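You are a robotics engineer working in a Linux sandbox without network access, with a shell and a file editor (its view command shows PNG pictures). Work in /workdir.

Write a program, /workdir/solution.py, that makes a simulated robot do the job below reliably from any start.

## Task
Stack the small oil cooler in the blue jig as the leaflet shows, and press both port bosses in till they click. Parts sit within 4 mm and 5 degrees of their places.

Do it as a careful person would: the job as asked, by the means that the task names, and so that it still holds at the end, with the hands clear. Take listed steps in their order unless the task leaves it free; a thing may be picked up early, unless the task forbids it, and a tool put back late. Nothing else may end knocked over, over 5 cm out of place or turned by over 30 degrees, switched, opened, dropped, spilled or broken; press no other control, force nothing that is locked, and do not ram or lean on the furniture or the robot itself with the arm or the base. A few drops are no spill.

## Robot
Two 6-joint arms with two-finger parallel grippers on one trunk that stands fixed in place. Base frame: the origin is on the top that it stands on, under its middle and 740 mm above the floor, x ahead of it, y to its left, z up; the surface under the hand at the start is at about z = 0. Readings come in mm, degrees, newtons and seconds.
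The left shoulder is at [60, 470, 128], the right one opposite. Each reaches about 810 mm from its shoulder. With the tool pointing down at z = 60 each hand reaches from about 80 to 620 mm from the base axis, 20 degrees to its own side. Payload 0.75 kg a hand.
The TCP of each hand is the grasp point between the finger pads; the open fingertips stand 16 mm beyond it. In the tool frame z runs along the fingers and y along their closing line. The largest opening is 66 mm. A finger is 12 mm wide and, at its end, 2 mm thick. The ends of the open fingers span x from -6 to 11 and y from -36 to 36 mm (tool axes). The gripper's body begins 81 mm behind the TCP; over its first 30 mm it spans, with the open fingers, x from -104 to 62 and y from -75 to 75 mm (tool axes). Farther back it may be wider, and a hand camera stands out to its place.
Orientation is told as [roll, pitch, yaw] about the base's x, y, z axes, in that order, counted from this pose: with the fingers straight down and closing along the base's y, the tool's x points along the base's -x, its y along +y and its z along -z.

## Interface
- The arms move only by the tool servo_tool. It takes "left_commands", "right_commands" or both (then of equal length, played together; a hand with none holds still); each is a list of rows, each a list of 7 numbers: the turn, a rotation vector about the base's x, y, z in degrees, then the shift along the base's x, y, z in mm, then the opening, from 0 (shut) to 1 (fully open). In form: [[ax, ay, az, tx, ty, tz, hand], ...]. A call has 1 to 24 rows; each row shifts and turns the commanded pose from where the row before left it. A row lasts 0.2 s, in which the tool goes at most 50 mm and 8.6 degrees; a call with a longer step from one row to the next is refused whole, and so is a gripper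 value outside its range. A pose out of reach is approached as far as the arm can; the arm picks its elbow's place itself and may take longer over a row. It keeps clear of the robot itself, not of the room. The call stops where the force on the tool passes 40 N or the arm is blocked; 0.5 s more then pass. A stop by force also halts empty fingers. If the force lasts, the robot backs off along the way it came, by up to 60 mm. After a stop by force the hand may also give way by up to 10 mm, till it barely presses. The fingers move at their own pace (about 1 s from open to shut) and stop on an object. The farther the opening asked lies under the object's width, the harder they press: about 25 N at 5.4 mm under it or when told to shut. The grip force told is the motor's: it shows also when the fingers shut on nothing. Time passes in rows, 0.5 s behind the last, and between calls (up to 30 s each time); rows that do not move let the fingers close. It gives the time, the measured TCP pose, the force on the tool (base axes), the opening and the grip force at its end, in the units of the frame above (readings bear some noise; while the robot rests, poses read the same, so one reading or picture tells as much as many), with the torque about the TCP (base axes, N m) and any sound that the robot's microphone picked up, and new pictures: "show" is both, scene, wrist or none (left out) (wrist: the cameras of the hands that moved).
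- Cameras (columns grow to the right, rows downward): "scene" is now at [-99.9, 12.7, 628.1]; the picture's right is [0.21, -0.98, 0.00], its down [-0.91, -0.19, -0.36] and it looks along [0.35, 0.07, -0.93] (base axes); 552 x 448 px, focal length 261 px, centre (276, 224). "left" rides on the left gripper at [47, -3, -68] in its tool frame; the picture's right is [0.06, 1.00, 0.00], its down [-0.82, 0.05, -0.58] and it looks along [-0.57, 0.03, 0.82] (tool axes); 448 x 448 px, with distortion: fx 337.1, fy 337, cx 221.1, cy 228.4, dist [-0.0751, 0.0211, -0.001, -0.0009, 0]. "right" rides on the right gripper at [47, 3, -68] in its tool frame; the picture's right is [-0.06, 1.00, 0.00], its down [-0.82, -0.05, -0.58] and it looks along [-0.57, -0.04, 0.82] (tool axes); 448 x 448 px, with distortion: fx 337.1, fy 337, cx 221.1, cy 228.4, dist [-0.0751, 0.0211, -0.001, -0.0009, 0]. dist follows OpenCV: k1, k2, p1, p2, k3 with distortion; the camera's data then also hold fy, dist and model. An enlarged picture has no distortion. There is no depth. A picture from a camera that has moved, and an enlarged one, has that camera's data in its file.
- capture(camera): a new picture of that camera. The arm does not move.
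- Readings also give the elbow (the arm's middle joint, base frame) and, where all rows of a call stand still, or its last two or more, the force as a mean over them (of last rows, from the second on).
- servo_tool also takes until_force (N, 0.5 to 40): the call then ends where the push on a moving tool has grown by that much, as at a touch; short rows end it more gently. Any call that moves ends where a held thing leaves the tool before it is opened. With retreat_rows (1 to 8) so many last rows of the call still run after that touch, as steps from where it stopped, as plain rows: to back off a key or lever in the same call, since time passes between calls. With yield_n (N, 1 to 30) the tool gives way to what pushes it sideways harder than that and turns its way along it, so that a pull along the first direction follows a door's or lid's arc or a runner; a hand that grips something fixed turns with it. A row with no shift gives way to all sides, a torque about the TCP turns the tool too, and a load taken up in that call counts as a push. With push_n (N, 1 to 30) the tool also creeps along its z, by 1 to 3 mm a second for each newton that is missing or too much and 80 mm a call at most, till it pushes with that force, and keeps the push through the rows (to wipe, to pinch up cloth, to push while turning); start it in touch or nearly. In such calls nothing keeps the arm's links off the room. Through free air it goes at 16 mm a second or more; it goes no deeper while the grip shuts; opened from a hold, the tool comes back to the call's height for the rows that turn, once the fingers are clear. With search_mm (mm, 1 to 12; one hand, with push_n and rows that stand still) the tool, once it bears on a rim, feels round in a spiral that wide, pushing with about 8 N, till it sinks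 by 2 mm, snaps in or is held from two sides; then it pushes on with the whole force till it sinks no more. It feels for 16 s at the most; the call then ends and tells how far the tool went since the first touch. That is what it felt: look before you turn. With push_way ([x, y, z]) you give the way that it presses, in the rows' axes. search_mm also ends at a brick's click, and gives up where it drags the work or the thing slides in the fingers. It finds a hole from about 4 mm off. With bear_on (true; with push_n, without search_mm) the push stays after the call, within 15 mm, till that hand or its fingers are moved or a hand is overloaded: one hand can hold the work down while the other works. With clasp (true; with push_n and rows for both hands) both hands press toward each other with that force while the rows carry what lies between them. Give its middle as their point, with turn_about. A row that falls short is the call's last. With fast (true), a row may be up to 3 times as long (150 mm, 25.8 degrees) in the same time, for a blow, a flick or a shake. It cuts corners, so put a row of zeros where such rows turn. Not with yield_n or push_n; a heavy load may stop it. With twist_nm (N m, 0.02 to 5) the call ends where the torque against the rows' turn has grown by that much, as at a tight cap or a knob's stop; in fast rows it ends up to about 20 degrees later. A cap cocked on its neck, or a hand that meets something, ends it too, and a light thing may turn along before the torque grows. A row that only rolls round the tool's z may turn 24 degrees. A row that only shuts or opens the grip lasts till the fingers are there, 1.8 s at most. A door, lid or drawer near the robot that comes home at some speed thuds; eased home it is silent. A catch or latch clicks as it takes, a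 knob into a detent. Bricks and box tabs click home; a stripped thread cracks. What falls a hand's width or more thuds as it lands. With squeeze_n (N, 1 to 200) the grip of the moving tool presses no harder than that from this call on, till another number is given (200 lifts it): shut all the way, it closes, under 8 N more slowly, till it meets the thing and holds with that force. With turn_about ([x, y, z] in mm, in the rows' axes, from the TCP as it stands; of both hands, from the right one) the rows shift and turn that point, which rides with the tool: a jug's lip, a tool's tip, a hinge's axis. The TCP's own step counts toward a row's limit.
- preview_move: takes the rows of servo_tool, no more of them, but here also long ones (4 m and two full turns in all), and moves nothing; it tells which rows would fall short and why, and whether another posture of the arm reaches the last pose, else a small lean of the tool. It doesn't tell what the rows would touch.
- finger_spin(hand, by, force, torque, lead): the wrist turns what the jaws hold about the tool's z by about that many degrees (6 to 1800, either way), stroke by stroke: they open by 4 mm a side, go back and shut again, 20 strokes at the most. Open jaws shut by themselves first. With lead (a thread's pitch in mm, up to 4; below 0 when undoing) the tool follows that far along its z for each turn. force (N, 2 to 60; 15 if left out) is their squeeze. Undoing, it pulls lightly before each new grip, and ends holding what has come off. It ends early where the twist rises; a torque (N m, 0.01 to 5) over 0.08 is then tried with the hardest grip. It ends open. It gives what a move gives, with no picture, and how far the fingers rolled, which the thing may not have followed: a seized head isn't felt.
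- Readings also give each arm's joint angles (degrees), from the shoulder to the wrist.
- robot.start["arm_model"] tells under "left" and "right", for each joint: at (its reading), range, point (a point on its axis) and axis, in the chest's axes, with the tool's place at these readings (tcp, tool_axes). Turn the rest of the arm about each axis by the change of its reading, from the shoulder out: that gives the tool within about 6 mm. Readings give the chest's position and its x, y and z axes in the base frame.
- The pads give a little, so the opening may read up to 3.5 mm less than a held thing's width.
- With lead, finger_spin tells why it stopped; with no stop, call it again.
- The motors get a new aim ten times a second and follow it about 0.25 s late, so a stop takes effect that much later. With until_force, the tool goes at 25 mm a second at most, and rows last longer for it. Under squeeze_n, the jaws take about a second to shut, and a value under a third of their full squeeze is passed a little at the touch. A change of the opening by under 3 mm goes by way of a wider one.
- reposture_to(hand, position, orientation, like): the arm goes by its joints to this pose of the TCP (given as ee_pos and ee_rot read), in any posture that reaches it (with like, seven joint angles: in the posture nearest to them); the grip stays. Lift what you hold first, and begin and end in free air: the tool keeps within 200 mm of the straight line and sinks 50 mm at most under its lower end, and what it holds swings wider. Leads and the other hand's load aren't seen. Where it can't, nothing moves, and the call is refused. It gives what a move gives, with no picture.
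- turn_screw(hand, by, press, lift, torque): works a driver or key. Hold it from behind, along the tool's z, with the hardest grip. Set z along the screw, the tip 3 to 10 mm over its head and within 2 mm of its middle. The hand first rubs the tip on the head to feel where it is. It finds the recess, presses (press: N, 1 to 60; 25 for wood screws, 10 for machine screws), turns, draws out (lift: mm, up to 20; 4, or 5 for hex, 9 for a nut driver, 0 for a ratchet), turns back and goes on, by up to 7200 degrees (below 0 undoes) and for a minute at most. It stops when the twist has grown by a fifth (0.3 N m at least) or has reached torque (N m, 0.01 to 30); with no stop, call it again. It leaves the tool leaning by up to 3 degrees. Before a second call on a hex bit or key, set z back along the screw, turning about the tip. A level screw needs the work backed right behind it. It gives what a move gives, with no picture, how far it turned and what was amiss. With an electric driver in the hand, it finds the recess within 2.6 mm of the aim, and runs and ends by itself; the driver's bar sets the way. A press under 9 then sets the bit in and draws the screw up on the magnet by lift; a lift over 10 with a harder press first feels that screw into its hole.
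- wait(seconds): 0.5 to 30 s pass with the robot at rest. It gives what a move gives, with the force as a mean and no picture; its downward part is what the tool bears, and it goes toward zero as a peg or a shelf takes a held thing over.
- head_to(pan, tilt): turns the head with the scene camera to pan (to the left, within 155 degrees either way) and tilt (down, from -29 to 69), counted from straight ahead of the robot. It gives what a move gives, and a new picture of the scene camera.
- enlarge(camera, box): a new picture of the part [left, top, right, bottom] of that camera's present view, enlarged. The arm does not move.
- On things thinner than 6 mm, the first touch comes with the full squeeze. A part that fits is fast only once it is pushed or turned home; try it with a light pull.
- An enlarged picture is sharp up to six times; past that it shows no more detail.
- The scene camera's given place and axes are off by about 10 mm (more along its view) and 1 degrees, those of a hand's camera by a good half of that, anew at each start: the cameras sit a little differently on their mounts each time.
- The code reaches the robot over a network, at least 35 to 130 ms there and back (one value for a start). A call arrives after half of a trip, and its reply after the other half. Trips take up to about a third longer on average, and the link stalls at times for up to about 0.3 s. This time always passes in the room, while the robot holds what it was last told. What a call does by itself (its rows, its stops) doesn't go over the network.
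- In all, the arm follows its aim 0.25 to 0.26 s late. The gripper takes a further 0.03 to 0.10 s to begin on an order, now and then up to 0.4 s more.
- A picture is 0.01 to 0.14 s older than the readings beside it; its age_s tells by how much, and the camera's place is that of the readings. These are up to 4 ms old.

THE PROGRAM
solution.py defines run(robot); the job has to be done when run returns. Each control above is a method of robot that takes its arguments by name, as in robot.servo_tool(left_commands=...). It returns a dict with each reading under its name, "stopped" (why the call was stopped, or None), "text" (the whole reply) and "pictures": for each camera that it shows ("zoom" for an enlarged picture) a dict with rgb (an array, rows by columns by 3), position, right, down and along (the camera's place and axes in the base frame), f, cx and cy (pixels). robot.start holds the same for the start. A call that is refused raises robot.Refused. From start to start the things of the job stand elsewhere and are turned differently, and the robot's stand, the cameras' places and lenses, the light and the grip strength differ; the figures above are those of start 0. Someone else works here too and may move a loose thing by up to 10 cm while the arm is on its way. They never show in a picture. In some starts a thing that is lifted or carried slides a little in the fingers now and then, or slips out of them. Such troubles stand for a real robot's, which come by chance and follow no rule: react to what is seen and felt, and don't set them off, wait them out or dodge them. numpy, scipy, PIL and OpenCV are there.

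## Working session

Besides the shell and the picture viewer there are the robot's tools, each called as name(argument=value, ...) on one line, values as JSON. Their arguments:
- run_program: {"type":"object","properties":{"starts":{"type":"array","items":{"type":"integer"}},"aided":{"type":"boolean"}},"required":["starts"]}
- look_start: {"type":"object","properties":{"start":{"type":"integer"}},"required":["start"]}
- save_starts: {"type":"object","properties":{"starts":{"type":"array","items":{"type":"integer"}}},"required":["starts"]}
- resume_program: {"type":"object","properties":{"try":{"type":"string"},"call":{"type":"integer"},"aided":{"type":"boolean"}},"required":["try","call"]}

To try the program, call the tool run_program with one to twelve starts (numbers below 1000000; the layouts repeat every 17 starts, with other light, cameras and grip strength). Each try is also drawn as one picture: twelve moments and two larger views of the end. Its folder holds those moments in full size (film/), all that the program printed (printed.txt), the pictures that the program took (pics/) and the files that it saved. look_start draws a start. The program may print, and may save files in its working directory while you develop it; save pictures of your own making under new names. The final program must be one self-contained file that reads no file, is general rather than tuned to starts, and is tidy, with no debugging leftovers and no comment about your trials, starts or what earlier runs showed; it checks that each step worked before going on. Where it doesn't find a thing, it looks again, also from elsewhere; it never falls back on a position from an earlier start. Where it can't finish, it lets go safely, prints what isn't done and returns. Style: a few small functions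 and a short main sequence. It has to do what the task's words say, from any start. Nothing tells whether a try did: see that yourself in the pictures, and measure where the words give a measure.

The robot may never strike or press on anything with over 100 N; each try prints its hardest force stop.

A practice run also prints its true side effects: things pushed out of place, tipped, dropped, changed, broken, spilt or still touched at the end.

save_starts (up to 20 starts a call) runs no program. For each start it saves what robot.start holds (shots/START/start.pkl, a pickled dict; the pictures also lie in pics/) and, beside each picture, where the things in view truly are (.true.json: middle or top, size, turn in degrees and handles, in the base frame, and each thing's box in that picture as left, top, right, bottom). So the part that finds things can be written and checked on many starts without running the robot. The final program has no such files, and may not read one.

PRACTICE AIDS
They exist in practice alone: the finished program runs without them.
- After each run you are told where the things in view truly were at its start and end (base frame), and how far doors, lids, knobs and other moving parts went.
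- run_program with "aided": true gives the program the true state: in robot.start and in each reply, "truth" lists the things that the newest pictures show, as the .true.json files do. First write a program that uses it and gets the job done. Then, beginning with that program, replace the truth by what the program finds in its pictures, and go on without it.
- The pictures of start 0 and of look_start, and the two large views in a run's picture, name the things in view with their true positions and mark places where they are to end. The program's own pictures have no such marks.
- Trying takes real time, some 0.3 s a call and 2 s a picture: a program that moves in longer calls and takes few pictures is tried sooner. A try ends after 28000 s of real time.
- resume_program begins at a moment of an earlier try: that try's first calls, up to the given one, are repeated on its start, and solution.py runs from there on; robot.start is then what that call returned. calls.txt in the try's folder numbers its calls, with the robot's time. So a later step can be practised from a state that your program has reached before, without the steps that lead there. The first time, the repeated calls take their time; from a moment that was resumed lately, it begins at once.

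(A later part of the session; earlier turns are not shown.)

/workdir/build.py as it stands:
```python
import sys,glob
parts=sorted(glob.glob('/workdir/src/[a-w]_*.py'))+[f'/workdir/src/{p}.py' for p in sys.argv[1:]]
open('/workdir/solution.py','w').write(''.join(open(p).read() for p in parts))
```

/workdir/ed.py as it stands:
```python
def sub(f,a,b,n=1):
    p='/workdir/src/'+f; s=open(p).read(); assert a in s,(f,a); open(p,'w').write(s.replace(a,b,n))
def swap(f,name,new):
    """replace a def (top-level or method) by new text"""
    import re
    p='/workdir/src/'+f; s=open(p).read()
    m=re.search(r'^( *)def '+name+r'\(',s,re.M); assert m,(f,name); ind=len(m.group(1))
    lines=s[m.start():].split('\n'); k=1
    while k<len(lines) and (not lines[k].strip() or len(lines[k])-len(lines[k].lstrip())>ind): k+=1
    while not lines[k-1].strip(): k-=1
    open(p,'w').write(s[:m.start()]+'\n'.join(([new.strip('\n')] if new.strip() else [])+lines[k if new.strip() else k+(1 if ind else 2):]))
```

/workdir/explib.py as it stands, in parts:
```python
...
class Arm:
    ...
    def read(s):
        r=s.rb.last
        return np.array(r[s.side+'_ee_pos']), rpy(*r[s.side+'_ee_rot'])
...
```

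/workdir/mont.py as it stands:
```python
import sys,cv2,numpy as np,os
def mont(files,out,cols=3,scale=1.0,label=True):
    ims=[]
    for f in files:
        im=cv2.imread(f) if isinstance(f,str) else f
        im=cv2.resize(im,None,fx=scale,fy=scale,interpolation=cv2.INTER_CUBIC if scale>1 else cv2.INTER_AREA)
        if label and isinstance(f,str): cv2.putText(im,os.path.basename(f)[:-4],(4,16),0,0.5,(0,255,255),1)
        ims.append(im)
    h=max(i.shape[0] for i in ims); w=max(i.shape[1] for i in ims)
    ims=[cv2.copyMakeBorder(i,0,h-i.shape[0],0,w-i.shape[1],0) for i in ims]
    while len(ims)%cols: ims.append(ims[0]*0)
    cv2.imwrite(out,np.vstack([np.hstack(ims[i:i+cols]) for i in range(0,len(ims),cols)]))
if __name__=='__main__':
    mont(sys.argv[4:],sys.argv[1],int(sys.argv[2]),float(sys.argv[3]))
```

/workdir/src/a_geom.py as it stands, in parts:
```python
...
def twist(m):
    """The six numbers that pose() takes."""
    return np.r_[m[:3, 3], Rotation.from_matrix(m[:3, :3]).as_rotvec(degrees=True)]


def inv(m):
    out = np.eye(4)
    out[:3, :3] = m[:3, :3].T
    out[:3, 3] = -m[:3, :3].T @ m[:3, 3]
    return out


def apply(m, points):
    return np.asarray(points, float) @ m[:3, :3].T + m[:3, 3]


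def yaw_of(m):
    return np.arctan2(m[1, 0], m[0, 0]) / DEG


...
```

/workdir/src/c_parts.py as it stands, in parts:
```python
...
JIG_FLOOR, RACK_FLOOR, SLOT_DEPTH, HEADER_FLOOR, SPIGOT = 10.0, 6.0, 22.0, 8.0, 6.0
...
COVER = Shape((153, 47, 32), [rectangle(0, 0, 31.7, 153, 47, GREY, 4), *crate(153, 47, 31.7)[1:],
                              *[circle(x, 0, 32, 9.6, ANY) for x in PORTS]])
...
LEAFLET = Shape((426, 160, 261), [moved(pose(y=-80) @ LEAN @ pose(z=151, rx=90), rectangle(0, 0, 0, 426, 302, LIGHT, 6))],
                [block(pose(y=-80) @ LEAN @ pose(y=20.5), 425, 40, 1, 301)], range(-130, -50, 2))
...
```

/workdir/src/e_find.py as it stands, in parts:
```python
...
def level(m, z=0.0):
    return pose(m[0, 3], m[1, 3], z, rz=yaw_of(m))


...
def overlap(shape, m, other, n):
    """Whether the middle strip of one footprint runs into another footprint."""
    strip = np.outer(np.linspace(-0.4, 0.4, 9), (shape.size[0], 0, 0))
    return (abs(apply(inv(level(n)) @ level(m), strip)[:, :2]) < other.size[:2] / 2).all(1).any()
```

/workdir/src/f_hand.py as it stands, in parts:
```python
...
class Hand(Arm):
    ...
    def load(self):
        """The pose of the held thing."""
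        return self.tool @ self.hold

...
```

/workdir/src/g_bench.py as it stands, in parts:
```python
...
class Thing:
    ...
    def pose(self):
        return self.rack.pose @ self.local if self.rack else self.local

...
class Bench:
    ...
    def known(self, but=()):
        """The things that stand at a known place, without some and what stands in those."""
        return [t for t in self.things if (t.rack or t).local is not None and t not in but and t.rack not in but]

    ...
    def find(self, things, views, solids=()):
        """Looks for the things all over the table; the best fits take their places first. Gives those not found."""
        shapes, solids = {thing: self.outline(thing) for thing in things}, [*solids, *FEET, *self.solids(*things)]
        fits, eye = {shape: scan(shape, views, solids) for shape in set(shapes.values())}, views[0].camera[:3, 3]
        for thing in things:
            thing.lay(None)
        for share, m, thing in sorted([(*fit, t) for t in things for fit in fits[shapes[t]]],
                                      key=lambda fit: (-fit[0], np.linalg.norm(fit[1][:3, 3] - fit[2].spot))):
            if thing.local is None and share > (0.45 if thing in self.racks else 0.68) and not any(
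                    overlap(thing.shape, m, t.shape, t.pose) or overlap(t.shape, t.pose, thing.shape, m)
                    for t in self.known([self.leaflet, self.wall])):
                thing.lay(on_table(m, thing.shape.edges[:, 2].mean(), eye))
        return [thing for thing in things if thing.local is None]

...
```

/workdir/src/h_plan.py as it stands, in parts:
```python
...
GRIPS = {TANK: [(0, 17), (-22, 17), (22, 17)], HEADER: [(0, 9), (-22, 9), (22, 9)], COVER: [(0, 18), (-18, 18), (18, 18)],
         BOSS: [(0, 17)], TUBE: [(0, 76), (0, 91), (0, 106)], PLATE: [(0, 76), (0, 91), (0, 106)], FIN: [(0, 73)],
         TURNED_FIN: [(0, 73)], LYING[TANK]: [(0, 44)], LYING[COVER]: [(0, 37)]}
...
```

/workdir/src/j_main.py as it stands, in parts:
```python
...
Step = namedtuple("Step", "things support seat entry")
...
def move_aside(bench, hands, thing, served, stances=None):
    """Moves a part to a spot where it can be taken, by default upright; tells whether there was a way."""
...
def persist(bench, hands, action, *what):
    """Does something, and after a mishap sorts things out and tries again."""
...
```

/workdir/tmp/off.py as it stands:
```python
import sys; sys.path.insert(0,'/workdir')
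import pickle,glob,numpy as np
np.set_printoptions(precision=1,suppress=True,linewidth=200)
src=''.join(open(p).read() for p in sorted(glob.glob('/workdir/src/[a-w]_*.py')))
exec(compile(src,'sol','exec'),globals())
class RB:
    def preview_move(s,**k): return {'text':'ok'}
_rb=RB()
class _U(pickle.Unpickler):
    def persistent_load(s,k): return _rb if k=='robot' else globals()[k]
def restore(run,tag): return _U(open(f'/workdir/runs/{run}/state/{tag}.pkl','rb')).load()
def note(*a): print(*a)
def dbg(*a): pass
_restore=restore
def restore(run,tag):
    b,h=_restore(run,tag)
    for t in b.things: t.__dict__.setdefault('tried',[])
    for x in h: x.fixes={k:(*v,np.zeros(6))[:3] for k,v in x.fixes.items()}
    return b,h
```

View /workdir/runs/037_start4/film.png

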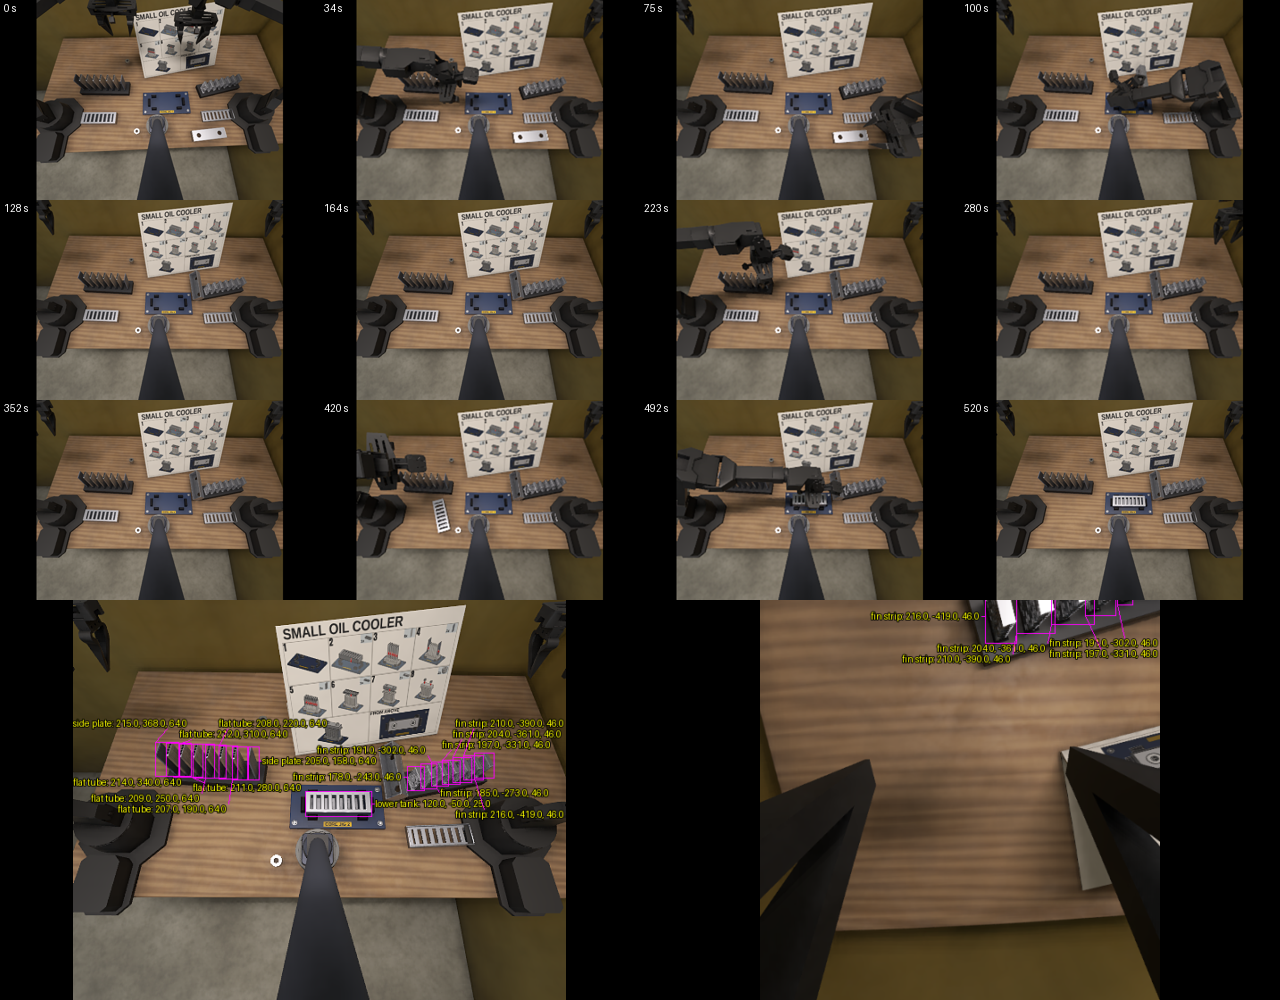

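```bash
cd /workdir; ls runs/037_start4/pics/*.png | xargs -n1 basename | tr '\n' ' '; echo;  ls runs/037_start12/pics/*.png | xargs -n1 basename | tr '\n' ' '; sed -n '/== TUMBLE upper/,/trouble/p' runs/037_start4/log.txt | cut -c1-170
```

```text
000_left.png 000_right.png 000_scene.png 003_left.png 007_right.png 008_scene.png 009_zoom.png 010_zoom.png 011_zoom.png 018_left.png 028_right.png 056_right.png 061_right.png 070_zoom.png 086_scene.png 087_zoom.png 088_zoom.png 089_zoom.png 091_zoom.png 092_scene.png 093_zoom.png 094_zoom.png 095_scene.png 096_zoom.png 097_zoom.png 102_right.png 106_right.png 111_right.png 117_scene.png 118_zoom.png 119_zoom.png 120_zoom.png 121_zoom.png 122_scene.png 123_zoom.png 124_zoom.png 125_scene.png 126_zoom.png 127_zoom.png 131_right.png 136_right.png 140_right.png 147_left.png 154_right.png 161_left.png 167_right.png 172_right.png 181_left.png 190_right.png 198_left.png 202_left.png 207_left.png 213_scene.png 214_zoom.png 215_zoom.png 216_zoom.png 217_zoom.png 218_scene.png 219_zoom.png 220_zoom.png 221_scene.png 222_zoom.png 223_zoom.png 227_right.png 232_scene.png 233_zoom.png 234_zoom.png 235_zoom.png 236_zoom.png 237_scene.png 238_zoom.png 239_zoom.png 240_scene.png 241_zoom.png 242_zoom.png 246_right.png 256_left.png 260_left.png 268_zoom.png 282_scene.png 283_zoom.png 284_zoom.png 285_zoom.png 286_zoom.png 287_scene.png 288_zoom.png 289_zoom.png 290_scene.png 291_zoom.png 292_zoom.png 296_right.png 305_left.png 310_left.png 316_zoom.png 320_zoom.png 326_left.png 327_zoom.png 331_left.png 332_zoom.png 339_zoom.png 344_scene.png 345_zoom.png 346_zoom.png 
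000_left.png 000_right.png 000_scene.png 003_left.png 007_right.png 008_scene.png 009_zoom.png 010_zoom.png 011_zoom.png 018_left.png 028_right.png 040_right.png 045_right.png 053_zoom.png 068_scene.png 069_zoom.png 070_zoom.png 071_zoom.png 073_zoom.png 080_left.png 085_left.png 091_zoom.png 103_scene.png 104_zoom.png 105_zoom.png 106_zoom.png 107_zoom.png 108_scene.png 109_zoom.png 110_zoom.png 111_scene.png 112_zoom.png 113_zoom.png 117_left.png 122_left.png 129_right.png 136_left.png 143_right.png 151_left.png 160_right.png 168_left.png 175_left.png 179_left.png 186_zoom.png 189_zoom.png 192_left.png 193_zoom.png 197_left.png 198_zoom.png 206_zoom.png 211_scene.png 212_zoom.png 213_zoom.png 43 == TUMBLE upper tank right 40 [ 230.  -125.    62.     3.6  -98.7 -146.3]
48   fit004 visit 0.91 [-0.5  0.2  0.5 -0.  -1.4 -0.2] 
52   fit005 fit_group 0.93 [ 5.5 -4.2  0.5 -0.3  0.3 -0.8] [0.8 0.3 0.4 0.9 0.4 0.3]
57 gripped t 86.0 gap 46.4 F [-1.5, 3.1, 0.9] fix [-3.2  3.6  1.1] [ 1.1 -1.3 -0.1] 
58 lifted t 88.6 gap 46.4 F [1.4, -1.3, -3.7] fix [-3.2  3.6  1.1] [ 1.1 -1.3 -0.1] 
59   fit006 see_held 0.48 [ 0.   0.5  0.8 -0.5 -1.3  0.3] [0.6 0.4 0.3 0.7 0.3 0.5]
65 !! stopped in row 8 (right hand): the force on the tool passed its limit at 40 N (the readings are from after the stop); the commanded pose is now the measured one
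65 !! trouble the right arm did not get there: stopped in row 8 (right hand): the force on the tool passed its limit at 40 N (the readings are from after the stop); the c
```

```bash
cd /workdir; python3 mont.py tmp/a.png 3 1.15 runs/037_start4/pics/{088_zoom,111_right,102_right}.png runs/037_start12/pics/{104_zoom,168_left,070_zoom}.png; python3 - <<'E'
import pickle,numpy as np
L=pickle.load(open('runs/037_start4/log.pkl','rb'))
for i in range(60,70):
    e=L[i]; print(i,e[0],e[2].get('right_ee_pos'),e[2].get('right_ee_rot'),e[2].get('right_wrist_force'),e[2].get('right_joint angles'),e[2].get('right_elbow'),e[2].get('right_finger_gap'))
E
```

```text
60 preview_move None None None None None None
61 servo_tool [179.3, -132.0, 177.8] [-41.9, -9.8, 30.2] [-0.2, -6.3, -3.6] [86.1, 18.2, 0.0, 85.4, -30.1, 107.3, 58.6] [71.3, -322.2, 393.8] 46.4
62 servo_tool [232.7, -108.1, 121.2] [-76.6, -14.8, 41.7] [0.6, -5.2, -0.4] [86.0, 40.8, 0.0, 79.4, -55.1, 116.1, 58.4] [74.4, -230.8, 314.5] 46.4
63 servo_tool [227.9, -106.9, 67.8] [-75.1, -14.5, 41.5] [-0.1, -4.6, -1.1] [86.5, 46.0, 0.0, 79.9, -51.7, 111.8, 64.0] [76.2, -211.4, 292.0] 46.4
64 servo_tool [227.9, -106.8, 67.7] [-75.1, -14.5, 41.5] [-0.9, -2.6, -1.3] [86.5, 46.0, 0.0, 79.9, -51.7, 111.7, 64.0] [76.2, -211.4, 292.0] 52.3
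65 servo_tool [219.0, -99.9, 71.4] [-77.8, -11.8, 39.6] [0.7, 2.6, -0.8] [86.9, 49.2, 0.0, 74.4, -51.4, 117.3, 60.4] [74.4, -203.9, 278.3] 52.6
66 servo_tool [219.0, -99.9, 71.4] [-77.8, -11.9, 39.6] [-0.3, -1.4, -1.6] [86.9, 49.2, 0.0, 74.4, -51.4, 117.3, 60.4] [74.4, -203.9, 278.3] 65.8
67 servo_tool [219.3, -97.2, 91.6] [-79.2, -12.6, 39.4] [0.3, 2.6, -4.6] [86.9, 48.2, 0.0, 73.0, -53.3, 120.0, 58.6] [71.9, -206.1, 283.0] 65.8
68 preview_move None None None None None None
69 servo_tool [328.4, -383.6, 267.4] [-3.1, 10.4, 2.1] [0.6, 0.7, 1.9] [18.0, -7.3, 0.0, 91.5, -0.2, 106.7, 15.5] [80.7, -465.6, 432.1] 65.9
```

View /workdir/tmp/a.png

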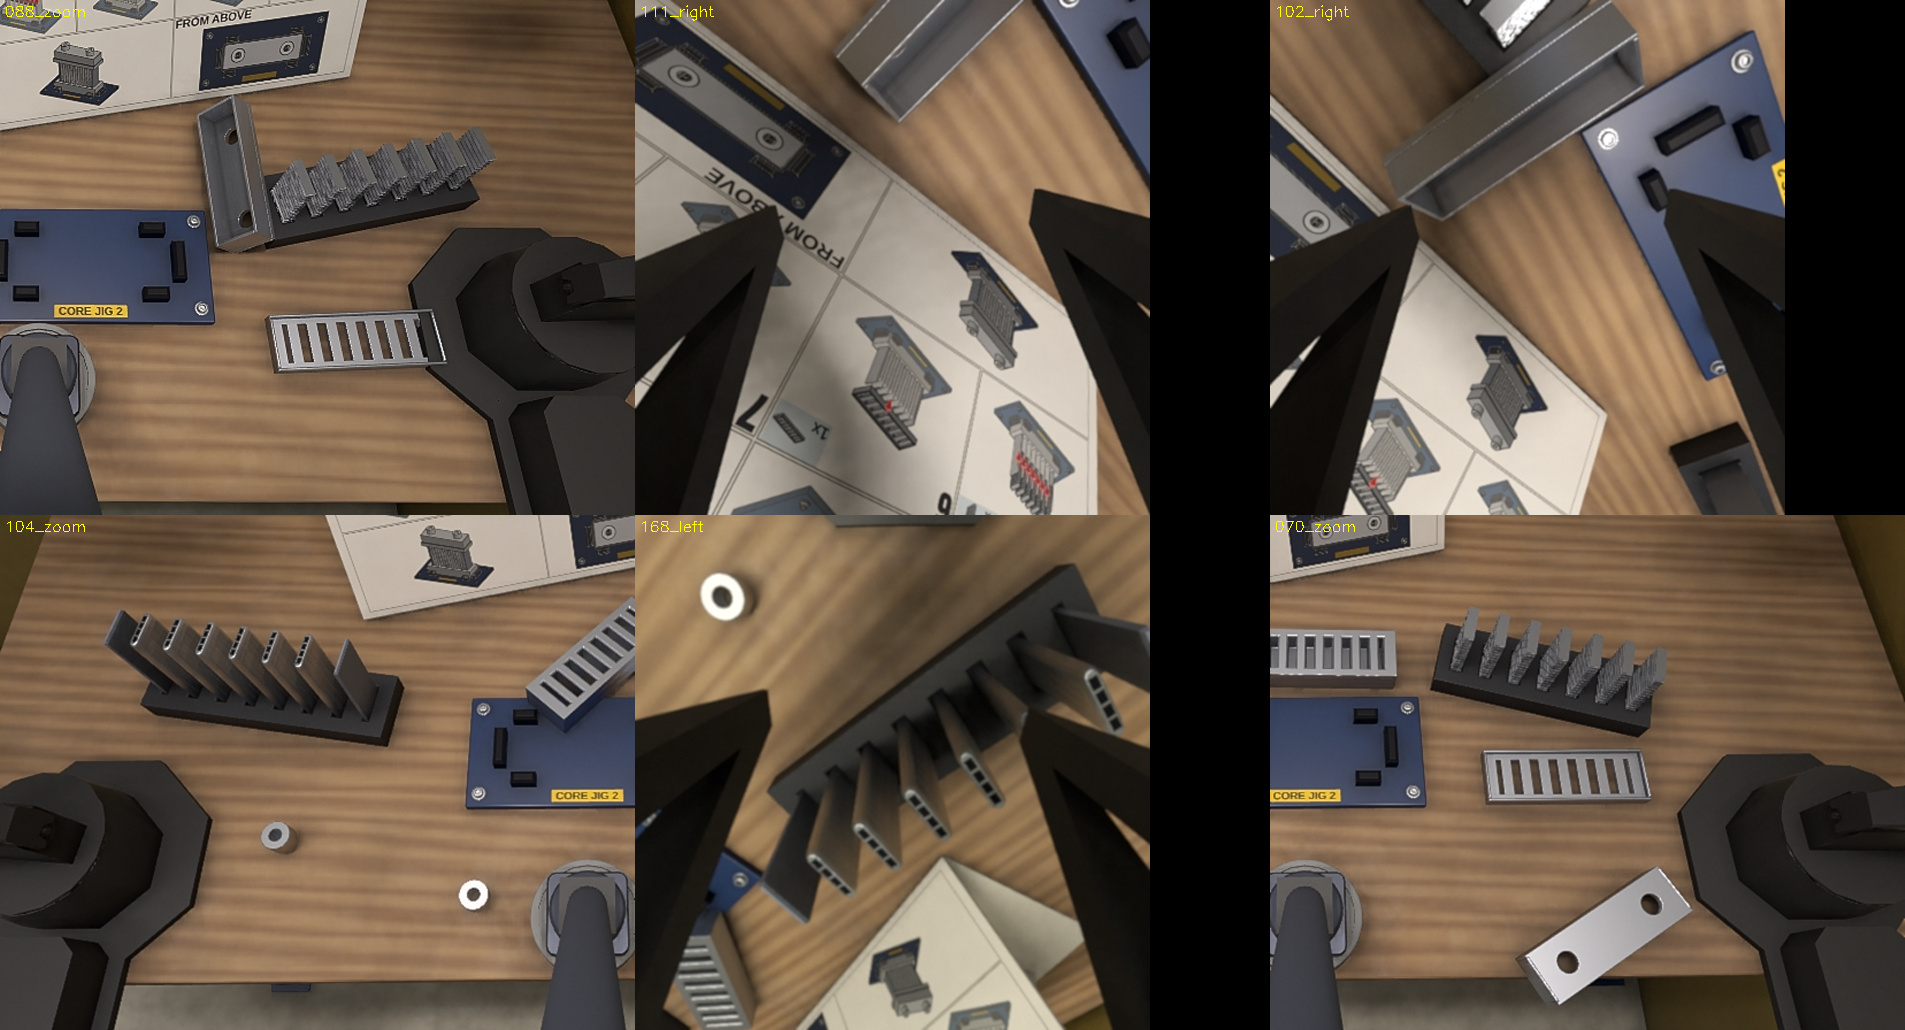

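```bash
cd /workdir; cat > tmp/t12.py <<'E'
exec(open('/workdir/tmp/off.py').read())
import os
for d in sorted(glob.glob('runs/03[36]_start*'))+sorted(glob.glob('runs/028_start*')):
    try: b,h=restore(d[5:],0)
    except Exception as e: print(d,'x',str(e)[:40]); continue
    if b.leaflet.local is None: print(d,'no leaflet'); continue
    r=[]
    for t in b.loose+b.racks:
        strip=apply(inv(level(b.leaflet.pose))@level(t.pose),np.outer(np.linspace(-0.4,0.4,9),(t.shape.size[0],0,0)))
        r.append(((abs(strip[:,:2])-LEAFLET.size[:2]/2).max(1).min().round(),t.name))
    print(d[5:],twist(b.leaflet.pose)[[0,1,5]],min(r))
    if d.endswith('38'): print('   false', apply(inv(b.leaflet.pose),(327,-99,0)))
E
python3 tmp/t12.py
```

```text
033_start17 [483.1 107.2 -87. ] (np.float64(112.0), 'tube rack')
033_start20 [457.3 -85.3 -87.9] (np.float64(81.0), 'tube rack')
033_start23 [419.2  10.5 -93.5] (np.float64(105.0), 'fin rack')
033_start27 [402.4 108.  -81.9] (np.float64(73.0), 'tube rack')
033_start28 [411.5 -75.4 -85.2] (np.float64(105.0), 'tube rack')
033_start32 [468.7  -7.8 -87.4] (np.float64(74.0), 'tube rack')
036_start34 [489.5  88.4 -87. ] (np.float64(109.0), 'tube rack')
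036_start35 [473.1 -18.  -95.3] (np.float64(63.0), 'fin rack')
036_start36 [422.2  -4.2 -82.9] (np.float64(80.0), 'boss 2')
036_start37 [ 450.  -134.9  -90.5] (np.float64(81.0), 'tube rack')
036_start38 [ 387.9 -125.6  -79. ] (np.float64(74.0), 'boss 2')
   false [-37.8 -54.7   0. ]
036_start39 [515.1  -3.4 -92.1] (np.float64(124.0), 'fin rack')
036_start40 [432.7   4.3 -94. ] (np.float64(106.0), 'fin rack')
036_start41 [468.5 111.3 -83.9] (np.float64(57.0), 'boss 1')
036_start42 [501.  -49.3 -91.2] (np.float64(98.0), 'fin rack')
036_start43 [474.3  29.5 -89.5] (np.float64(71.0), 'tube rack')
036_start44 [411.8 116.5 -82.6] (np.float64(73.0), 'tube rack')
036_start45 [431.5 -73.9 -84.3] (np.float64(106.0), 'tube rack')
028_start1 [473.1  -2.1 -93.3] (np.float64(64.0), 'fin rack')
028_start12 [442.   70.  -76.4] (np.float64(91.0), 'tube rack')
028_start13 [434.9  39.9 -94.2] (np.float64(86.0), 'tube rack')
028_start16 [472.6 -43.5 -84.7] (np.float64(90.0), 'fin rack')
028_start5 [502.6   9.1 -91.3] (np.float64(122.0), 'fin rack')
028_start7 [469.5 123.5 -83. ] (np.float64(60.0), 'boss 2')
```

```bash
cd /workdir; cat > tmp/e.py <<'E'
from ed import *
sub('g_bench.py',"self.known([self.leaflet, self.wall])","self.known([self.wall])")
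sub('e_find.py',"np.linspace(-0.4, 0.4, 9)","np.linspace(-0.25, 0.25, 7)")
E
PYTHONPATH=. python3 tmp/e.py; cat > src/x_side.py <<'E'

def tumble(bench, hands, thing):
    keep = GRIPS[COVER]; GRIPS[COVER] = [(0, 27)]
    try:
        stances = [pose(rz=yaw_of(thing.pose) + turn) @ pose(rx=55) @ pose(y=23.5) for turn in range(0, 360, 45)]
        note('== TUMBLE', move_aside(bench, hands, thing, lambda: True, stances))
    finally: GRIPS[COVER] = keep

def assemble(bench, hands):
    persist(bench, hands, get_bearings)
    persist(bench, hands, fit_in, Step([bench.header], bench.jig, pose(z=JIG_FLOOR), 14))
    for i in range(2):
        persist(bench, hands, tumble, bench.cover)
        persist(bench, hands, recover)
    persist(bench, hands, fit_in, Step([bench.cover], bench.header, pose(z=HEADER_FLOOR), 6))
    note('ALL DONE')
E
python3 build.py x_side x_dbg
```

```text
(no output)
```

run_program(starts=[12,15])

```text
start 12: the program ran to its end; ended at 1538 s after 1053 calls; force stops 0; side effects: none; picture: runs/038_start12/film.png
truly, at the start (base frame, mm): lower tank middle [272.0, -16.0, 15.0], turned 89.0 degrees; flat tube middle [243.0, 397.0, 64.0], turned -99.0 degrees; flat tube middle [239.0, 367.0, 64.0], turned -99.0 degrees; flat tube middle [234.0, 338.0, 64.0], turned -99.0 degrees; flat tube middle [230.0, 308.0, 64.0], turned -99.0 degrees; flat tube middle [225.0, 279.0, 64.0], turned -99.0 degrees; flat tube middle [220.0, 249.0, 64.0], turned -99.0 degrees; side plate middle [248.0, 425.0, 64.0], turned -99.0 degrees; side plate middle [216.0, 217.0, 64.0], turned -99.0 degrees; fin strip middle [270.0, -162.0, 46.0], turned -105.0 degrees; fin strip middle [262.0, -191.0, 46.0], turned -105.0 degrees; fin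 strip middle [254.0, -220.0, 46.0], turned -105.0 degrees; fin strip middle [247.0, -249.0, 46.0], turned -105.0 degrees; fin strip middle [239.0, -278.0, 46.0], turned -105.0 degrees; fin strip middle [231.0, -307.0, 46.0], turned -105.0 degrees; fin strip middle [223.0, -336.0, 46.0], turned -105.0 degrees
truly, at the end (base frame, mm): lower tank middle [272.0, -16.0, 15.0], turned 89.0 degrees; flat tube middle [243.0, 397.0, 64.0], turned -99.0 degrees; flat tube middle [239.0, 367.0, 64.0], turned -99.0 degrees; flat tube middle [234.0, 338.0, 64.0], turned -99.0 degrees; flat tube middle [230.0, 308.0, 64.0], turned -99.0 degrees; flat tube middle [225.0, 279.0, 64.0], turned -99.0 degrees; flat tube middle [220.0, 249.0, 64.0], turned -99.0 degrees; side plate middle [248.0, 425.0, 64.0], turned -99.0 degrees; side plate middle [216.0, 217.0, 64.0], turned -99.0 degrees; fin strip middle [270.0, -162.0, 46.0], turned -105.0 degrees; fin strip middle [262.0, -191.0, 46.0], turned -105.0 degrees; fin strip middle [254.0, -220.0, 46.0], turned -105.0 degrees; fin strip middle [247.0, -249.0, 46.0], turned -105.0 degrees; fin strip middle [239.0, -278.0, 46.0], turned -105.0 degrees; fin strip middle [231.0, -307.0, 46.0], turned -105.0 degrees; fin strip middle [223.0, -336.0, 46.0], turned -105.0 degrees
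Not finished: the upper tank is nowhere to be seen. Not in place: lower tank, upper tank, boss 1, boss 2, tube 1, tube 2, tube 3, tube 4, tube 5, tube 6, side plate 1, side plate 2, fin strip 1, fin strip 2, fin strip 3, fin strip 4, fin strip 5, fin strip 6, fin strip 7.

start 15: the program ran to its end; ended at 678 s after 474 calls; force stops 0; side effects: none; picture: runs/038_start15/film.png
truly, at the start (base frame, mm): lower tank middle [93.0, 170.0, 15.0], turned -146.0 degrees; flat tube middle [301.0, 382.0, 64.0], turned -86.0 degrees; flat tube middle [303.0, 352.0, 64.0], turned -86.0 degrees; flat tube middle [305.0, 322.0, 64.0], turned -86.0 degrees; flat tube middle [307.0, 292.0, 64.0], turned -86.0 degrees; flat tube middle [309.0, 262.0, 64.0], turned -86.0 degrees; flat tube middle [311.0, 232.0, 64.0], turned -86.0 degrees; side plate middle [299.0, 409.0, 64.0], turned -86.0 degrees; side plate middle [313.0, 200.0, 64.0], turned -86.0 degrees; fin strip middle [267.0, -176.0, 46.0], turned -77.0 degrees; fin strip middle [274.0, -206.0, 46.0], turned -77.0 degrees; fin strip middle [280.0, -235.0, 46.0], turned -77.0 degrees; fin strip middle [287.0, -264.0, 46.0], turned -77.0 degrees; fin strip middle [293.0, -293.0, 46.0], turned -77.0 degrees; fin strip middle [300.0, -323.0, 46.0], turned -77.0 degrees; fin strip middle [306.0, -352.0, 46.0], turned -77.0 degrees
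truly, at the end (base frame, mm): lower tank middle [93.0, 170.0, 15.0], turned -146.0 degrees; flat tube middle [301.0, 382.0, 64.0], turned -86.0 degrees; flat tube middle [303.0, 352.0, 64.0], turned -86.0 degrees; flat tube middle [305.0, 322.0, 64.0], turned -86.0 degrees; flat tube middle [307.0, 292.0, 64.0], turned -86.0 degrees; flat tube middle [309.0, 262.0, 64.0], turned -86.0 degrees; flat tube middle [311.0, 232.0, 64.0], turned -86.0 degrees; side plate middle [299.0, 409.0, 64.0], turned -86.0 degrees; side plate middle [313.0, 200.0, 64.0], turned -86.0 degrees; fin strip middle [267.0, -176.0, 46.0], turned -77.0 degrees; fin strip middle [274.0, -206.0, 46.0], turned -77.0 degrees; fin strip middle [280.0, -235.0, 46.0], turned -77.0 degrees; fin strip middle [287.0, -264.0, 46.0], turned -77.0 degrees; fin strip middle [293.0, -293.0, 46.0], turned -77.0 degrees; fin strip middle [300.0, -323.0, 46.0], turned -77.0 degrees; fin strip middle [306.0, -352.0, 46.0], turned -77.0 degrees
Not finished: the upper tank is nowhere to be seen. Not in place: lower tank, upper tank, boss 1, boss 2, tube 1, tube 2, tube 3, tube 4, tube 5, tube 6, side plate 1, side plate 2, fin strip 1, fin strip 2, fin strip 3, fin strip 4, fin strip 5, fin strip 6, fin strip 7.
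```

```bash
cd /workdir; for s in 12 15; do echo "--- $s"; grep -E '==|!!|scan.\[153|<lambda>|recovered|DONE|Trace|Error' runs/038_start$s/log.txt | cut -c1-190; done
```

```text
--- 12
10 scan [153.  47.  32.] [0.85, 0.67, 0.67]
28 == header plate right -10.0 [0. 0. 9.] 0 180 42.0
66 == aside right upper tank 0 [42.  0. 27.] 0 [  21.7 -283.3    0.     0.     0.   120. ] [  18.3 -231.7   19.3   32.8   56.8  109.1]
93 == TUMBLE True
101 scan [153.  47.  32.] [0.67, 0.67, 0.67]
106 scan [153.  32.  47.] [0.7, 0.7, 0.67]
107   fit020 <lambda> 0.6 [ 0.   0.1  0.1  0.  -0.1 -0. ] [0.9 0.4 1.6 0.5 0.4 0.2]
107   fit021 <lambda> 0.87 [-0.  -0.1  0.1  0.   0.1 -0. ] [0.8 0.4 1.6 0.4 0.4 0.2]
109 == aside right upper tank 0 [ 0.  0. 37.] 0 [  39.4 -222.     0.     0.     0.   124.4] [  38.1 -219.4   12.6  -29.4  -55.7  114.2]
147 scan [153.  47.  32.] [0.49, 0.45, 0.4]
152 scan [153.  47.  32.] [0.39, 0.39, 0.37]
156 scan [153.  47.  32.] [0.54, 0.38, 0.38]
160 scan [153.  47.  32.] [0.38, 0.38, 0.36]
164 scan [153.  47.  32.] [0.29, 0.27, 0.21]
168 scan [153.  47.  32.] [0.39, 0.33, 0.29]
172 scan [153.  47.  32.] [0.2, 0.14, 0.13]
176 scan [153.  47.  32.] [0.4, 0.39, 0.37]
183 scan [153.  47.  32.] [0.53, 0.49, 0.48]
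187 scan [153.  47.  32.] [0.4, 0.37, 0.37]
191 scan [153.  47.  32.] [0.44, 0.37, 0.35]
195 scan [153.  47.  32.] [0.47, 0.47, 0.42]
199 scan [153.  47.  32.] [0.43, 0.37, 0.37]
203 scan [153.  47.  32.] [0.3, 0.28, 0.11]
203 !! trouble the upper tank is nowhere to be seen
210 scan [153.  47.  32.] [0.69, 0.69, 0.69]
215 scan [153.  32.  47.] [0.83, 0.66, 0.61]
216   fit025 <lambda> 0.8 [-0.  -1.3 -0.   0.1  0.1  0.1] [0.8 0.3 1.6 0.3 0.4 0.2]
216   fit026 <lambda> 0.63 [ 0.   1.3 -0.1 -0.  -0.1  0.2] [0.8 0.3 1.6 0.4 0.4 0.2]
218 == aside right upper tank 0 [ 0.  0. 37.] 0 [   3.7 -233.6    0.     0.     0.   128. ] [  12.8 -218.9   12.6  -27.9  -57.3  117.4]
227 !! trouble the right hand does not see the upper tank where it was
235 scan [153.  47.  32.] [0.68, 0.68, 0.68]
240 scan [153.  32.  47.] [0.82, 0.62, 0.61]
241   fit029 <lambda> 0.75 [-0.3 -0.8 -0.3  0.  -0.   0. ] [0.9 0.3 1.6 0.4 0.4 0.2]
241   fit030 <lambda> 0.61 [ 0.3  0.9 -0.2  0.   0.   0.2] [0.9 0.3 1.6 0.4 0.4 0.2]
243 == aside right upper tank -10 [ 0.  0. 37.] 0 [  53.9 -260.     0.     0.     0.   130.5] [  62.5 -218.6   12.6  -26.9  -58.3  119.6]
280 scan [153.  47.  32.] [0.42, 0.42, 0.4]
285 scan [153.  47.  32.] [0.39, 0.38, 0.38]
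289 scan [153.  47.  32.] [0.49, 0.47, 0.46]
293 scan [153.  47.  32.] [0.39, 0.39, 0.37]
297 scan [153.  47.  32.] [0.32, 0.29, 0.16]
301 scan [153.  47.  32.] [0.39, 0.33, 0.31]
305 scan [153.  47.  32.] [0.21, 0.2, 0.2]
309 scan [153.  47.  32.] [0.38, 0.38, 0.37]
316 scan [153.  47.  32.] [0.5, 0.49, 0.44]
320 scan [153.  47.  32.] [0.4, 0.37, 0.37]
324 scan [153.  47.  32.] [0.49, 0.38, 0.35]
328 scan [153.  47.  32.] [0.44, 0.43, 0.37]
332 scan [153.  47.  32.] [0.43, 0.35, 0.35]
336 scan [153.  47.  32.] [0.3, 0.26, 0.12]
336 !! trouble the upper tank is nowhere to be seen
343 scan [153.  47.  32.] [0.68, 0.68, 0.68]
348 scan [153.  32.  47.] [0.84, 0.61, 0.57]
349   fit034 <lambda> 0.85 [-0.3  1.3 -0.7  1.7  0.1  0.2] [0.8 0.3 1.6 0.3 0.4 0.2]
349   fit035 <lambda> 0.61 [ 0.   0.7 -0.1  0.1 -0.1  0.2] [0.9 0.3 1.6 0.4 0.4 0.2]
351 == aside right upper tank 0 [42.  0. 37.] 0 [  30.6 -235.9    0.     0.     0.   128.3] [  37.7 -218.9   12.6  -27.8  -57.4  117.7]
388 scan [153.  47.  32.] [0.78, 0.72, 0.4]
388 recovered [array([254.1,  -6.7,  89.2]), array([  43.8, -178.8,  135. ]), array([ 59.8, 301.1,  -0. ]), array([  4.2, 111.1,  -0. ])]
391 scan [153.  47.  32.] [0.76, 0.68, 0.68]
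393 recovered [array([254.1,  -6.7,  89.2]), array([  43.8, -178.8,  135. ]), array([ 59.8, 301.1,  -0.2]), array([  4.2, 111.1,  -0. ])]
395 == aside right upper tank 0 [-42.   0.  27.] 0 [  43.8 -178.8    0.     0.     0.   135. ] [  45.5 -184.5   19.3   26.3   63.6  122.3]
423 == TUMBLE True
431 scan [153.  47.  32.] [0.76, 0.71, 0.68]
433 recovered [array([254.1,  -6.7,  89.2]), array([  41.6, -190.5,  133.4]), array([ 59.9, 301.1,  -0.1]), array([  4.3, 111.1,  -0. ])]
435 == upper tank right 0.0 [ 0.  0. 18.] 0 0 42.0
563 !! trouble the upper tank does not go in
582 scan [153.  47.  32.] [0.74, 0.73, 0.67]
584 recovered [array([254.1,  -6.7,  89.2]), array([  32.8, -185.9,  137.9]), array([ 59.8, 301.1,  -0.2]), array([  4.2, 111.1,  -0. ])]
586 == upper tank right 10.0 [ 0.  0. 18.] 0 0 42.0
770 !! trouble the upper tank does not go in
791 scan [153.  47.  32.] [0.72, 0.68, 0.68]
793 recovered [array([254.1,  -6.7,  89.2]), array([  20.9, -174.2,  138.4]), array([ 59.8, 301.1,  -0.2]), array([  4.2, 111.1,  -0. ])]
795 == upper tank right -10.0 [ 0.  0. 18.] 0 0 42.0
854 !! trouble the upper tank is not in its place
857 scan [153.  47.  32.] [0.69, 0.69, 0.69]
862 scan [153.  32.  47.] [0.55, 0.51, 0.5]
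865 scan [153.  47.  32.] [0.47, 0.43, 0.4]
870 scan [153.  47.  32.] [0.42, 0.41, 0.34]
874 scan [153.  47.  32.] [0.44, 0.4, 0.38]
880 scan [153.  47.  32.] [0.36, 0.34, 0.33]
887 scan [153.  47.  32.] [0.54, 0.5, 0.47]
895 scan [153.  47.  32.] [0.4, 0.39, 0.39]
902 scan [153.  47.  32.] [0.44, 0.36, 0.36]
908 scan [153.  47.  32.] [0.39, 0.38, 0.33]
914 scan [153.  47.  32.] [0.41, 0.37, 0.37]
920 scan [153.  47.  32.] [0.32, 0.17, 0.13]
927 scan [153.  47.  32.] [0.36, 0.34, 0.33]
935 scan [153.  47.  32.] [0.35, 0.29, 0.25]
942 scan [153.  47.  32.] [0.29, 0.13, 0.12]
948 scan [153.  47.  32.] [0.2, 0.19, 0.19]
948 !! trouble the upper tank is nowhere to be seen
955 scan [153.  47.  32.] [0.69, 0.69, 0.69]
960 scan [153.  32.  47.] [0.56, 0.51, 0.48]
963 scan [153.  47.  32.] [0.49, 0.47, 0.43]
968 scan [153.  47.  32.] [0.41, 0.34, 0.31]
972 scan [153.  47.  32.] [0.43, 0.39, 0.39]
978 scan [153.  47.  32.] [0.37, 0.36, 0.36]
985 scan [153.  47.  32.] [0.54, 0.5, 0.49]
993 scan [153.  47.  32.] [0.4, 0.39, 0.39]
1000 scan [153.  47.  32.] [0.44, 0.37, 0.28]
1006 scan [153.  47.  32.] [0.38, 0.36, 0.35]
1012 scan [153.  47.  32.] [0.41, 0.35, 0.35]
1018 scan [153.  47.  32.] [0.15, 0.14, 0.14]
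1025 scan [153.  47.  32.] [0.34, 0.34, 0.34]
1033 scan [153.  47.  32.] [0.36, 0.28, 0.21]
1040 scan [153.  47.  32.] [0.29, 0.27, 0.12]
1046 scan [153.  47.  32.] [0.2, 0.18, 0.17]
1046 !! trouble the upper tank is nowhere to be seen
--- 15
10 scan [153.  47.  32.] [0.86, 0.75, 0.7]
28 == header plate right 0.0 [0. 0. 9.] 0 180 42.0
60 == aside right upper tank 0 [42.  0. 27.] 0 [  32.2 -285.4    0.     0.     0.    76.3] [  16.9 -221.8   19.3   46.4   36.5   70. ]
87 == TUMBLE True
94 scan [153.  47.  32.] [0.74, 0.57, 0.55]
99 scan [153.  32.  47.] [0.64, 0.63, 0.62]
102 scan [153.  47.  32.] [0.57, 0.55, 0.46]
107 scan [153.  47.  32.] [0.42, 0.39, 0.38]
111 scan [153.  47.  32.] [0.43, 0.43, 0.29]
115 scan [153.  47.  32.] [0.4, 0.35, 0.34]
119 scan [153.  47.  32.] [0.45, 0.43, 0.42]
123 scan [153.  47.  32.] [0.36, 0.36, 0.36]
127 scan [153.  47.  32.] [0.23, 0.19, 0.15]
134 scan [153.  47.  32.] [0.48, 0.48, 0.48]
141 scan [153.  47.  32.] [0.37, 0.37, 0.37]
147 scan [153.  47.  32.] [0.37, 0.32, 0.3]
151 scan [153.  47.  32.] [0.41, 0.36, 0.35]
155 scan [153.  47.  32.] [0.44, 0.35, 0.29]
159 scan [153.  47.  32.] [0.27, 0.26, 0.25]
163 scan [153.  47.  32.] [0.17, 0.08, 0.05]
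163 !! trouble the upper tank is nowhere to be seen
170 scan [153.  47.  32.] [0.74, 0.57, 0.54]
175 scan [153.  32.  47.] [0.63, 0.63, 0.62]
178 scan [153.  47.  32.] [0.56, 0.55, 0.45]
183 scan [153.  47.  32.] [0.41, 0.38, 0.35]
187 scan [153.  47.  32.] [0.43, 0.42, 0.29]
191 scan [153.  47.  32.] [0.4, 0.4, 0.38]
195 scan [153.  47.  32.] [0.46, 0.45, 0.41]
199 scan [153.  47.  32.] [0.35, 0.35, 0.34]
203 scan [153.  47.  32.] [0.18, 0.18, 0.14]
210 scan [153.  47.  32.] [0.51, 0.5, 0.43]
217 scan [153.  47.  32.] [0.38, 0.38, 0.36]
223 scan [153.  47.  32.] [0.37, 0.31, 0.29]
227 scan [153.  47.  32.] [0.51, 0.46, 0.38]
231 scan [153.  47.  32.] [0.43, 0.35, 0.29]
235 scan [153.  47.  32.] [0.3, 0.28, 0.25]
239 scan [153.  47.  32.] [0.16, 0.09, 0.07]
239 !! trouble the upper tank is nowhere to be seen
246 scan [153.  47.  32.] [0.74, 0.57, 0.55]
251 scan [153.  32.  47.] [0.63, 0.63, 0.62]
254 scan [153.  47.  32.] [0.58, 0.55, 0.46]
259 scan [153.  47.  32.] [0.41, 0.37, 0.34]
263 scan [153.  47.  32.] [0.42, 0.42, 0.31]
267 scan [153.  47.  32.] [0.39, 0.37, 0.35]
271 scan [153.  47.  32.] [0.5, 0.49, 0.45]
275 scan [153.  47.  32.] [0.37, 0.36, 0.33]
279 scan [153.  47.  32.] [0.23, 0.21, 0.14]
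286 scan [153.  47.  32.] [0.49, 0.48, 0.48]
293 scan [153.  47.  32.] [0.38, 0.38, 0.36]
299 scan [153.  47.  32.] [0.37, 0.33, 0.28]
303 scan [153.  47.  32.] [0.48, 0.42, 0.36]
307 scan [153.  47.  32.] [0.4, 0.34, 0.33]
311 scan [153.  47.  32.] [0.31, 0.3, 0.28]
315 scan [153.  47.  32.] [0.18, 0.11, 0.1]
315 !! trouble the upper tank is nowhere to be seen
322 scan [153.  47.  32.] [0.75, 0.57, 0.55]
327 scan [153.  32.  47.] [0.64, 0.63, 0.62]
330 scan [153.  47.  32.] [0.56, 0.55, 0.46]
335 scan [153.  47.  32.] [0.45, 0.41, 0.34]
339 scan [153.  47.  32.] [0.43, 0.43, 0.29]
343 scan [153.  47.  32.] [0.41, 0.4, 0.38]
347 scan [153.  47.  32.] [0.45, 0.41, 0.36]
351 scan [153.  47.  32.] [0.37, 0.35, 0.33]
355 scan [153.  47.  32.] [0.21, 0.21, 0.15]
362 scan [153.  47.  32.] [0.5, 0.48, 0.42]
369 scan [153.  47.  32.] [0.37, 0.36, 0.33]
375 scan [153.  47.  32.] [0.37, 0.32, 0.3]
379 scan [153.  47.  32.] [0.51, 0.47, 0.36]
383 scan [153.  47.  32.] [0.42, 0.35, 0.31]
387 scan [153.  47.  32.] [0.3, 0.28, 0.27]
391 scan [153.  47.  32.] [0.18, 0.08, 0.07]
391 !! trouble the upper tank is nowhere to be seen
398 scan [153.  47.  32.] [0.74, 0.58, 0.55]
403 scan [153.  32.  47.] [0.64, 0.63, 0.62]
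406 scan [153.  47.  32.] [0.54, 0.52, 0.46]
411 scan [153.  47.  32.] [0.45, 0.43, 0.38]
415 scan [153.  47.  32.] [0.44, 0.44, 0.3]
419 scan [153.  47.  32.] [0.39, 0.39, 0.38]
423 scan [153.  47.  32.] [0.47, 0.47, 0.41]
427 scan [153.  47.  32.] [0.37, 0.37, 0.34]
431 scan [153.  47.  32.] [0.22, 0.2, 0.17]
438 scan [153.  47.  32.] [0.5, 0.5, 0.48]
445 scan [153.  47.  32.] [0.36, 0.35, 0.32]
451 scan [153.  47.  32.] [0.37, 0.33, 0.29]
455 scan [153.  47.  32.] [0.41, 0.35, 0.34]
459 scan [153.  47.  32.] [0.35, 0.34, 0.29]
463 scan [153.  47.  32.] [0.3, 0.27, 0.24]
467 scan [153.  47.  32.] [0.19, 0.19, 0.09]
467 !! trouble the upper tank is nowhere to be seen
```

```bash
cd /workdir; cat > tmp/pk.py <<'E'
import sys,pickle,glob
# picture files of given call numbers
def files(run):
    L=pickle.load(open(f'runs/{run}/log.pkl','rb')); P=sorted(glob.glob(f'runs/{run}/pics/*.png'),key=lambda p:int(p.split('/')[-1].split('_')[0]))
    P=[p for p in P if not p.split('/')[-1].startswith('000')]; calls=[i for i,e in enumerate(L) if i and e[2].get('pictures')]
    return dict(zip(calls,P))
if __name__=='__main__':
    F=files(sys.argv[1]); print(*[F[max(k for k in F if k<=int(c))] for c in sys.argv[2:]])
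E
python3 mont.py tmp/a.png 3 1.1 $(python3 tmp/pk.py 038_start12 106 147 348 388 431) $(python3 tmp/pk.py 038_start15 99); sed -n '/^109 ==/,/^147/p' runs/038_start12/log.txt | cut -c1-150
```

```text
109 == aside right upper tank 0 [ 0.  0. 37.] 0 [  39.4 -222.     0.     0.     0.   124.4] [  38.1 -219.4   12.6  -29.4  -55.7  114.2]
114   fit022 visit 0.9 [-5.6 -4.5  2.2 -0.1 -0.1 -0.1] 
118   fit023 fit_group 0.91 [-0.9  0.5 -0.4  0.1  0.1 -0.4] [2.1 0.2 1.1 1.  0.9 0.3]
122 gripped t 187.1 gap 30.2 F [0.9, 0.8, 0.0] fix [-2.1 -0.2  2.7] [ 8.4 -0.2 -2.8] 
123 lifted t 189.8 gap 30.2 F [-1.3, 1.7, -3.3] fix [-2.1 -0.2  2.7] [ 8.4 -0.2 -2.8] 
124   fit024 see_held 0.85 [-0.2 -0.1  0.1  0.2  0.  -0.2] [1.6 0.2 0.6 1.  0.7 0.2]
127 lowered 14 t 197.4 gap 30.2 F [-1.7, 0.9, -3.0] err [ -0.1 -10.4   8.3  -0.1  -0.1  -0.1] fix [-2.1 -0.2  2.7] [ 8.4 -0.2 -2.8] 
128 lowered 10 t 199.3 gap 30.2 F [-0.8, -0.2, -2.3] err [-0.8 -7.1  5.1 -0.3  0.  -0.1] fix [-2.1 -0.2  2.7] [ 8.4 -0.2 -2.8] 
129 lowered 8 t 200.8 gap 30.2 F [2.5, -1.9, -2.1] err [-0.4 -5.5  4.5  0.   0.   0.1] fix [-2.1 -0.2  2.7] [ 8.4 -0.2 -2.8] 
130 lowered 6 t 202.3 gap 30.2 F [-0.8, 0.2, -3.6] err [ 1.6 -3.9  3.6  0.1 -0.4 -0. ] fix [-2.1 -0.2  2.7] [ 8.4 -0.2 -2.8] 
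131 lowered 4 t 203.7 gap 30.2 F [0.6, -0.1, -1.9] err [-0.2 -3.2  2.4 -0.1  0.  -0.4] fix [-2.1 -0.2  2.7] [ 8.4 -0.2 -2.8] 
132 lowered 2 t 205.2 gap 30.2 F [-2.9, 1.8, -3.4] err [-1.  -1.4  0.3 -0.1 -0.   0.1] fix [-2.1 -0.2  2.7] [ 8.4 -0.2 -2.8] 
133 lowered 0 t 206.6 gap 30.2 F [0.5, -1.3, -2.1] err [-0.8  0.5 -0.5 -0.2 -0.1 -0.2] fix [-2.1 -0.2  2.7] [ 8.4 -0.2 -2.8] 
134 lowered -2 t 208.0 gap 30.2 F [-1.2, 0.4, -1.4] err [ 1.7  1.9 -0.7  0.1 -0.6 -0.1] fix [-2.1 -0.2  2.7] [ 8.4 -0.2 -2.8] 
135 lowered -4 t 209.5 gap 30.2 F [2.4, 0.0, -0.4] err [ 0.7  2.  -1.4  0.  -0.3 -0.2] fix [-2.1 -0.2  2.7] [ 8.4 -0.2 -2.8] 
136 lowered -6 t 211.3 gap 30.2 F [0.8, -2.3, 7.9] err [ 1.5  1.7 -2.2 -0.3 -0.4 -0.2] fix [-2.1 -0.2  2.7] [ 8.4 -0.2 -2.8] 
147 scan [153.  47.  32.] [0.49, 0.45, 0.4]
```

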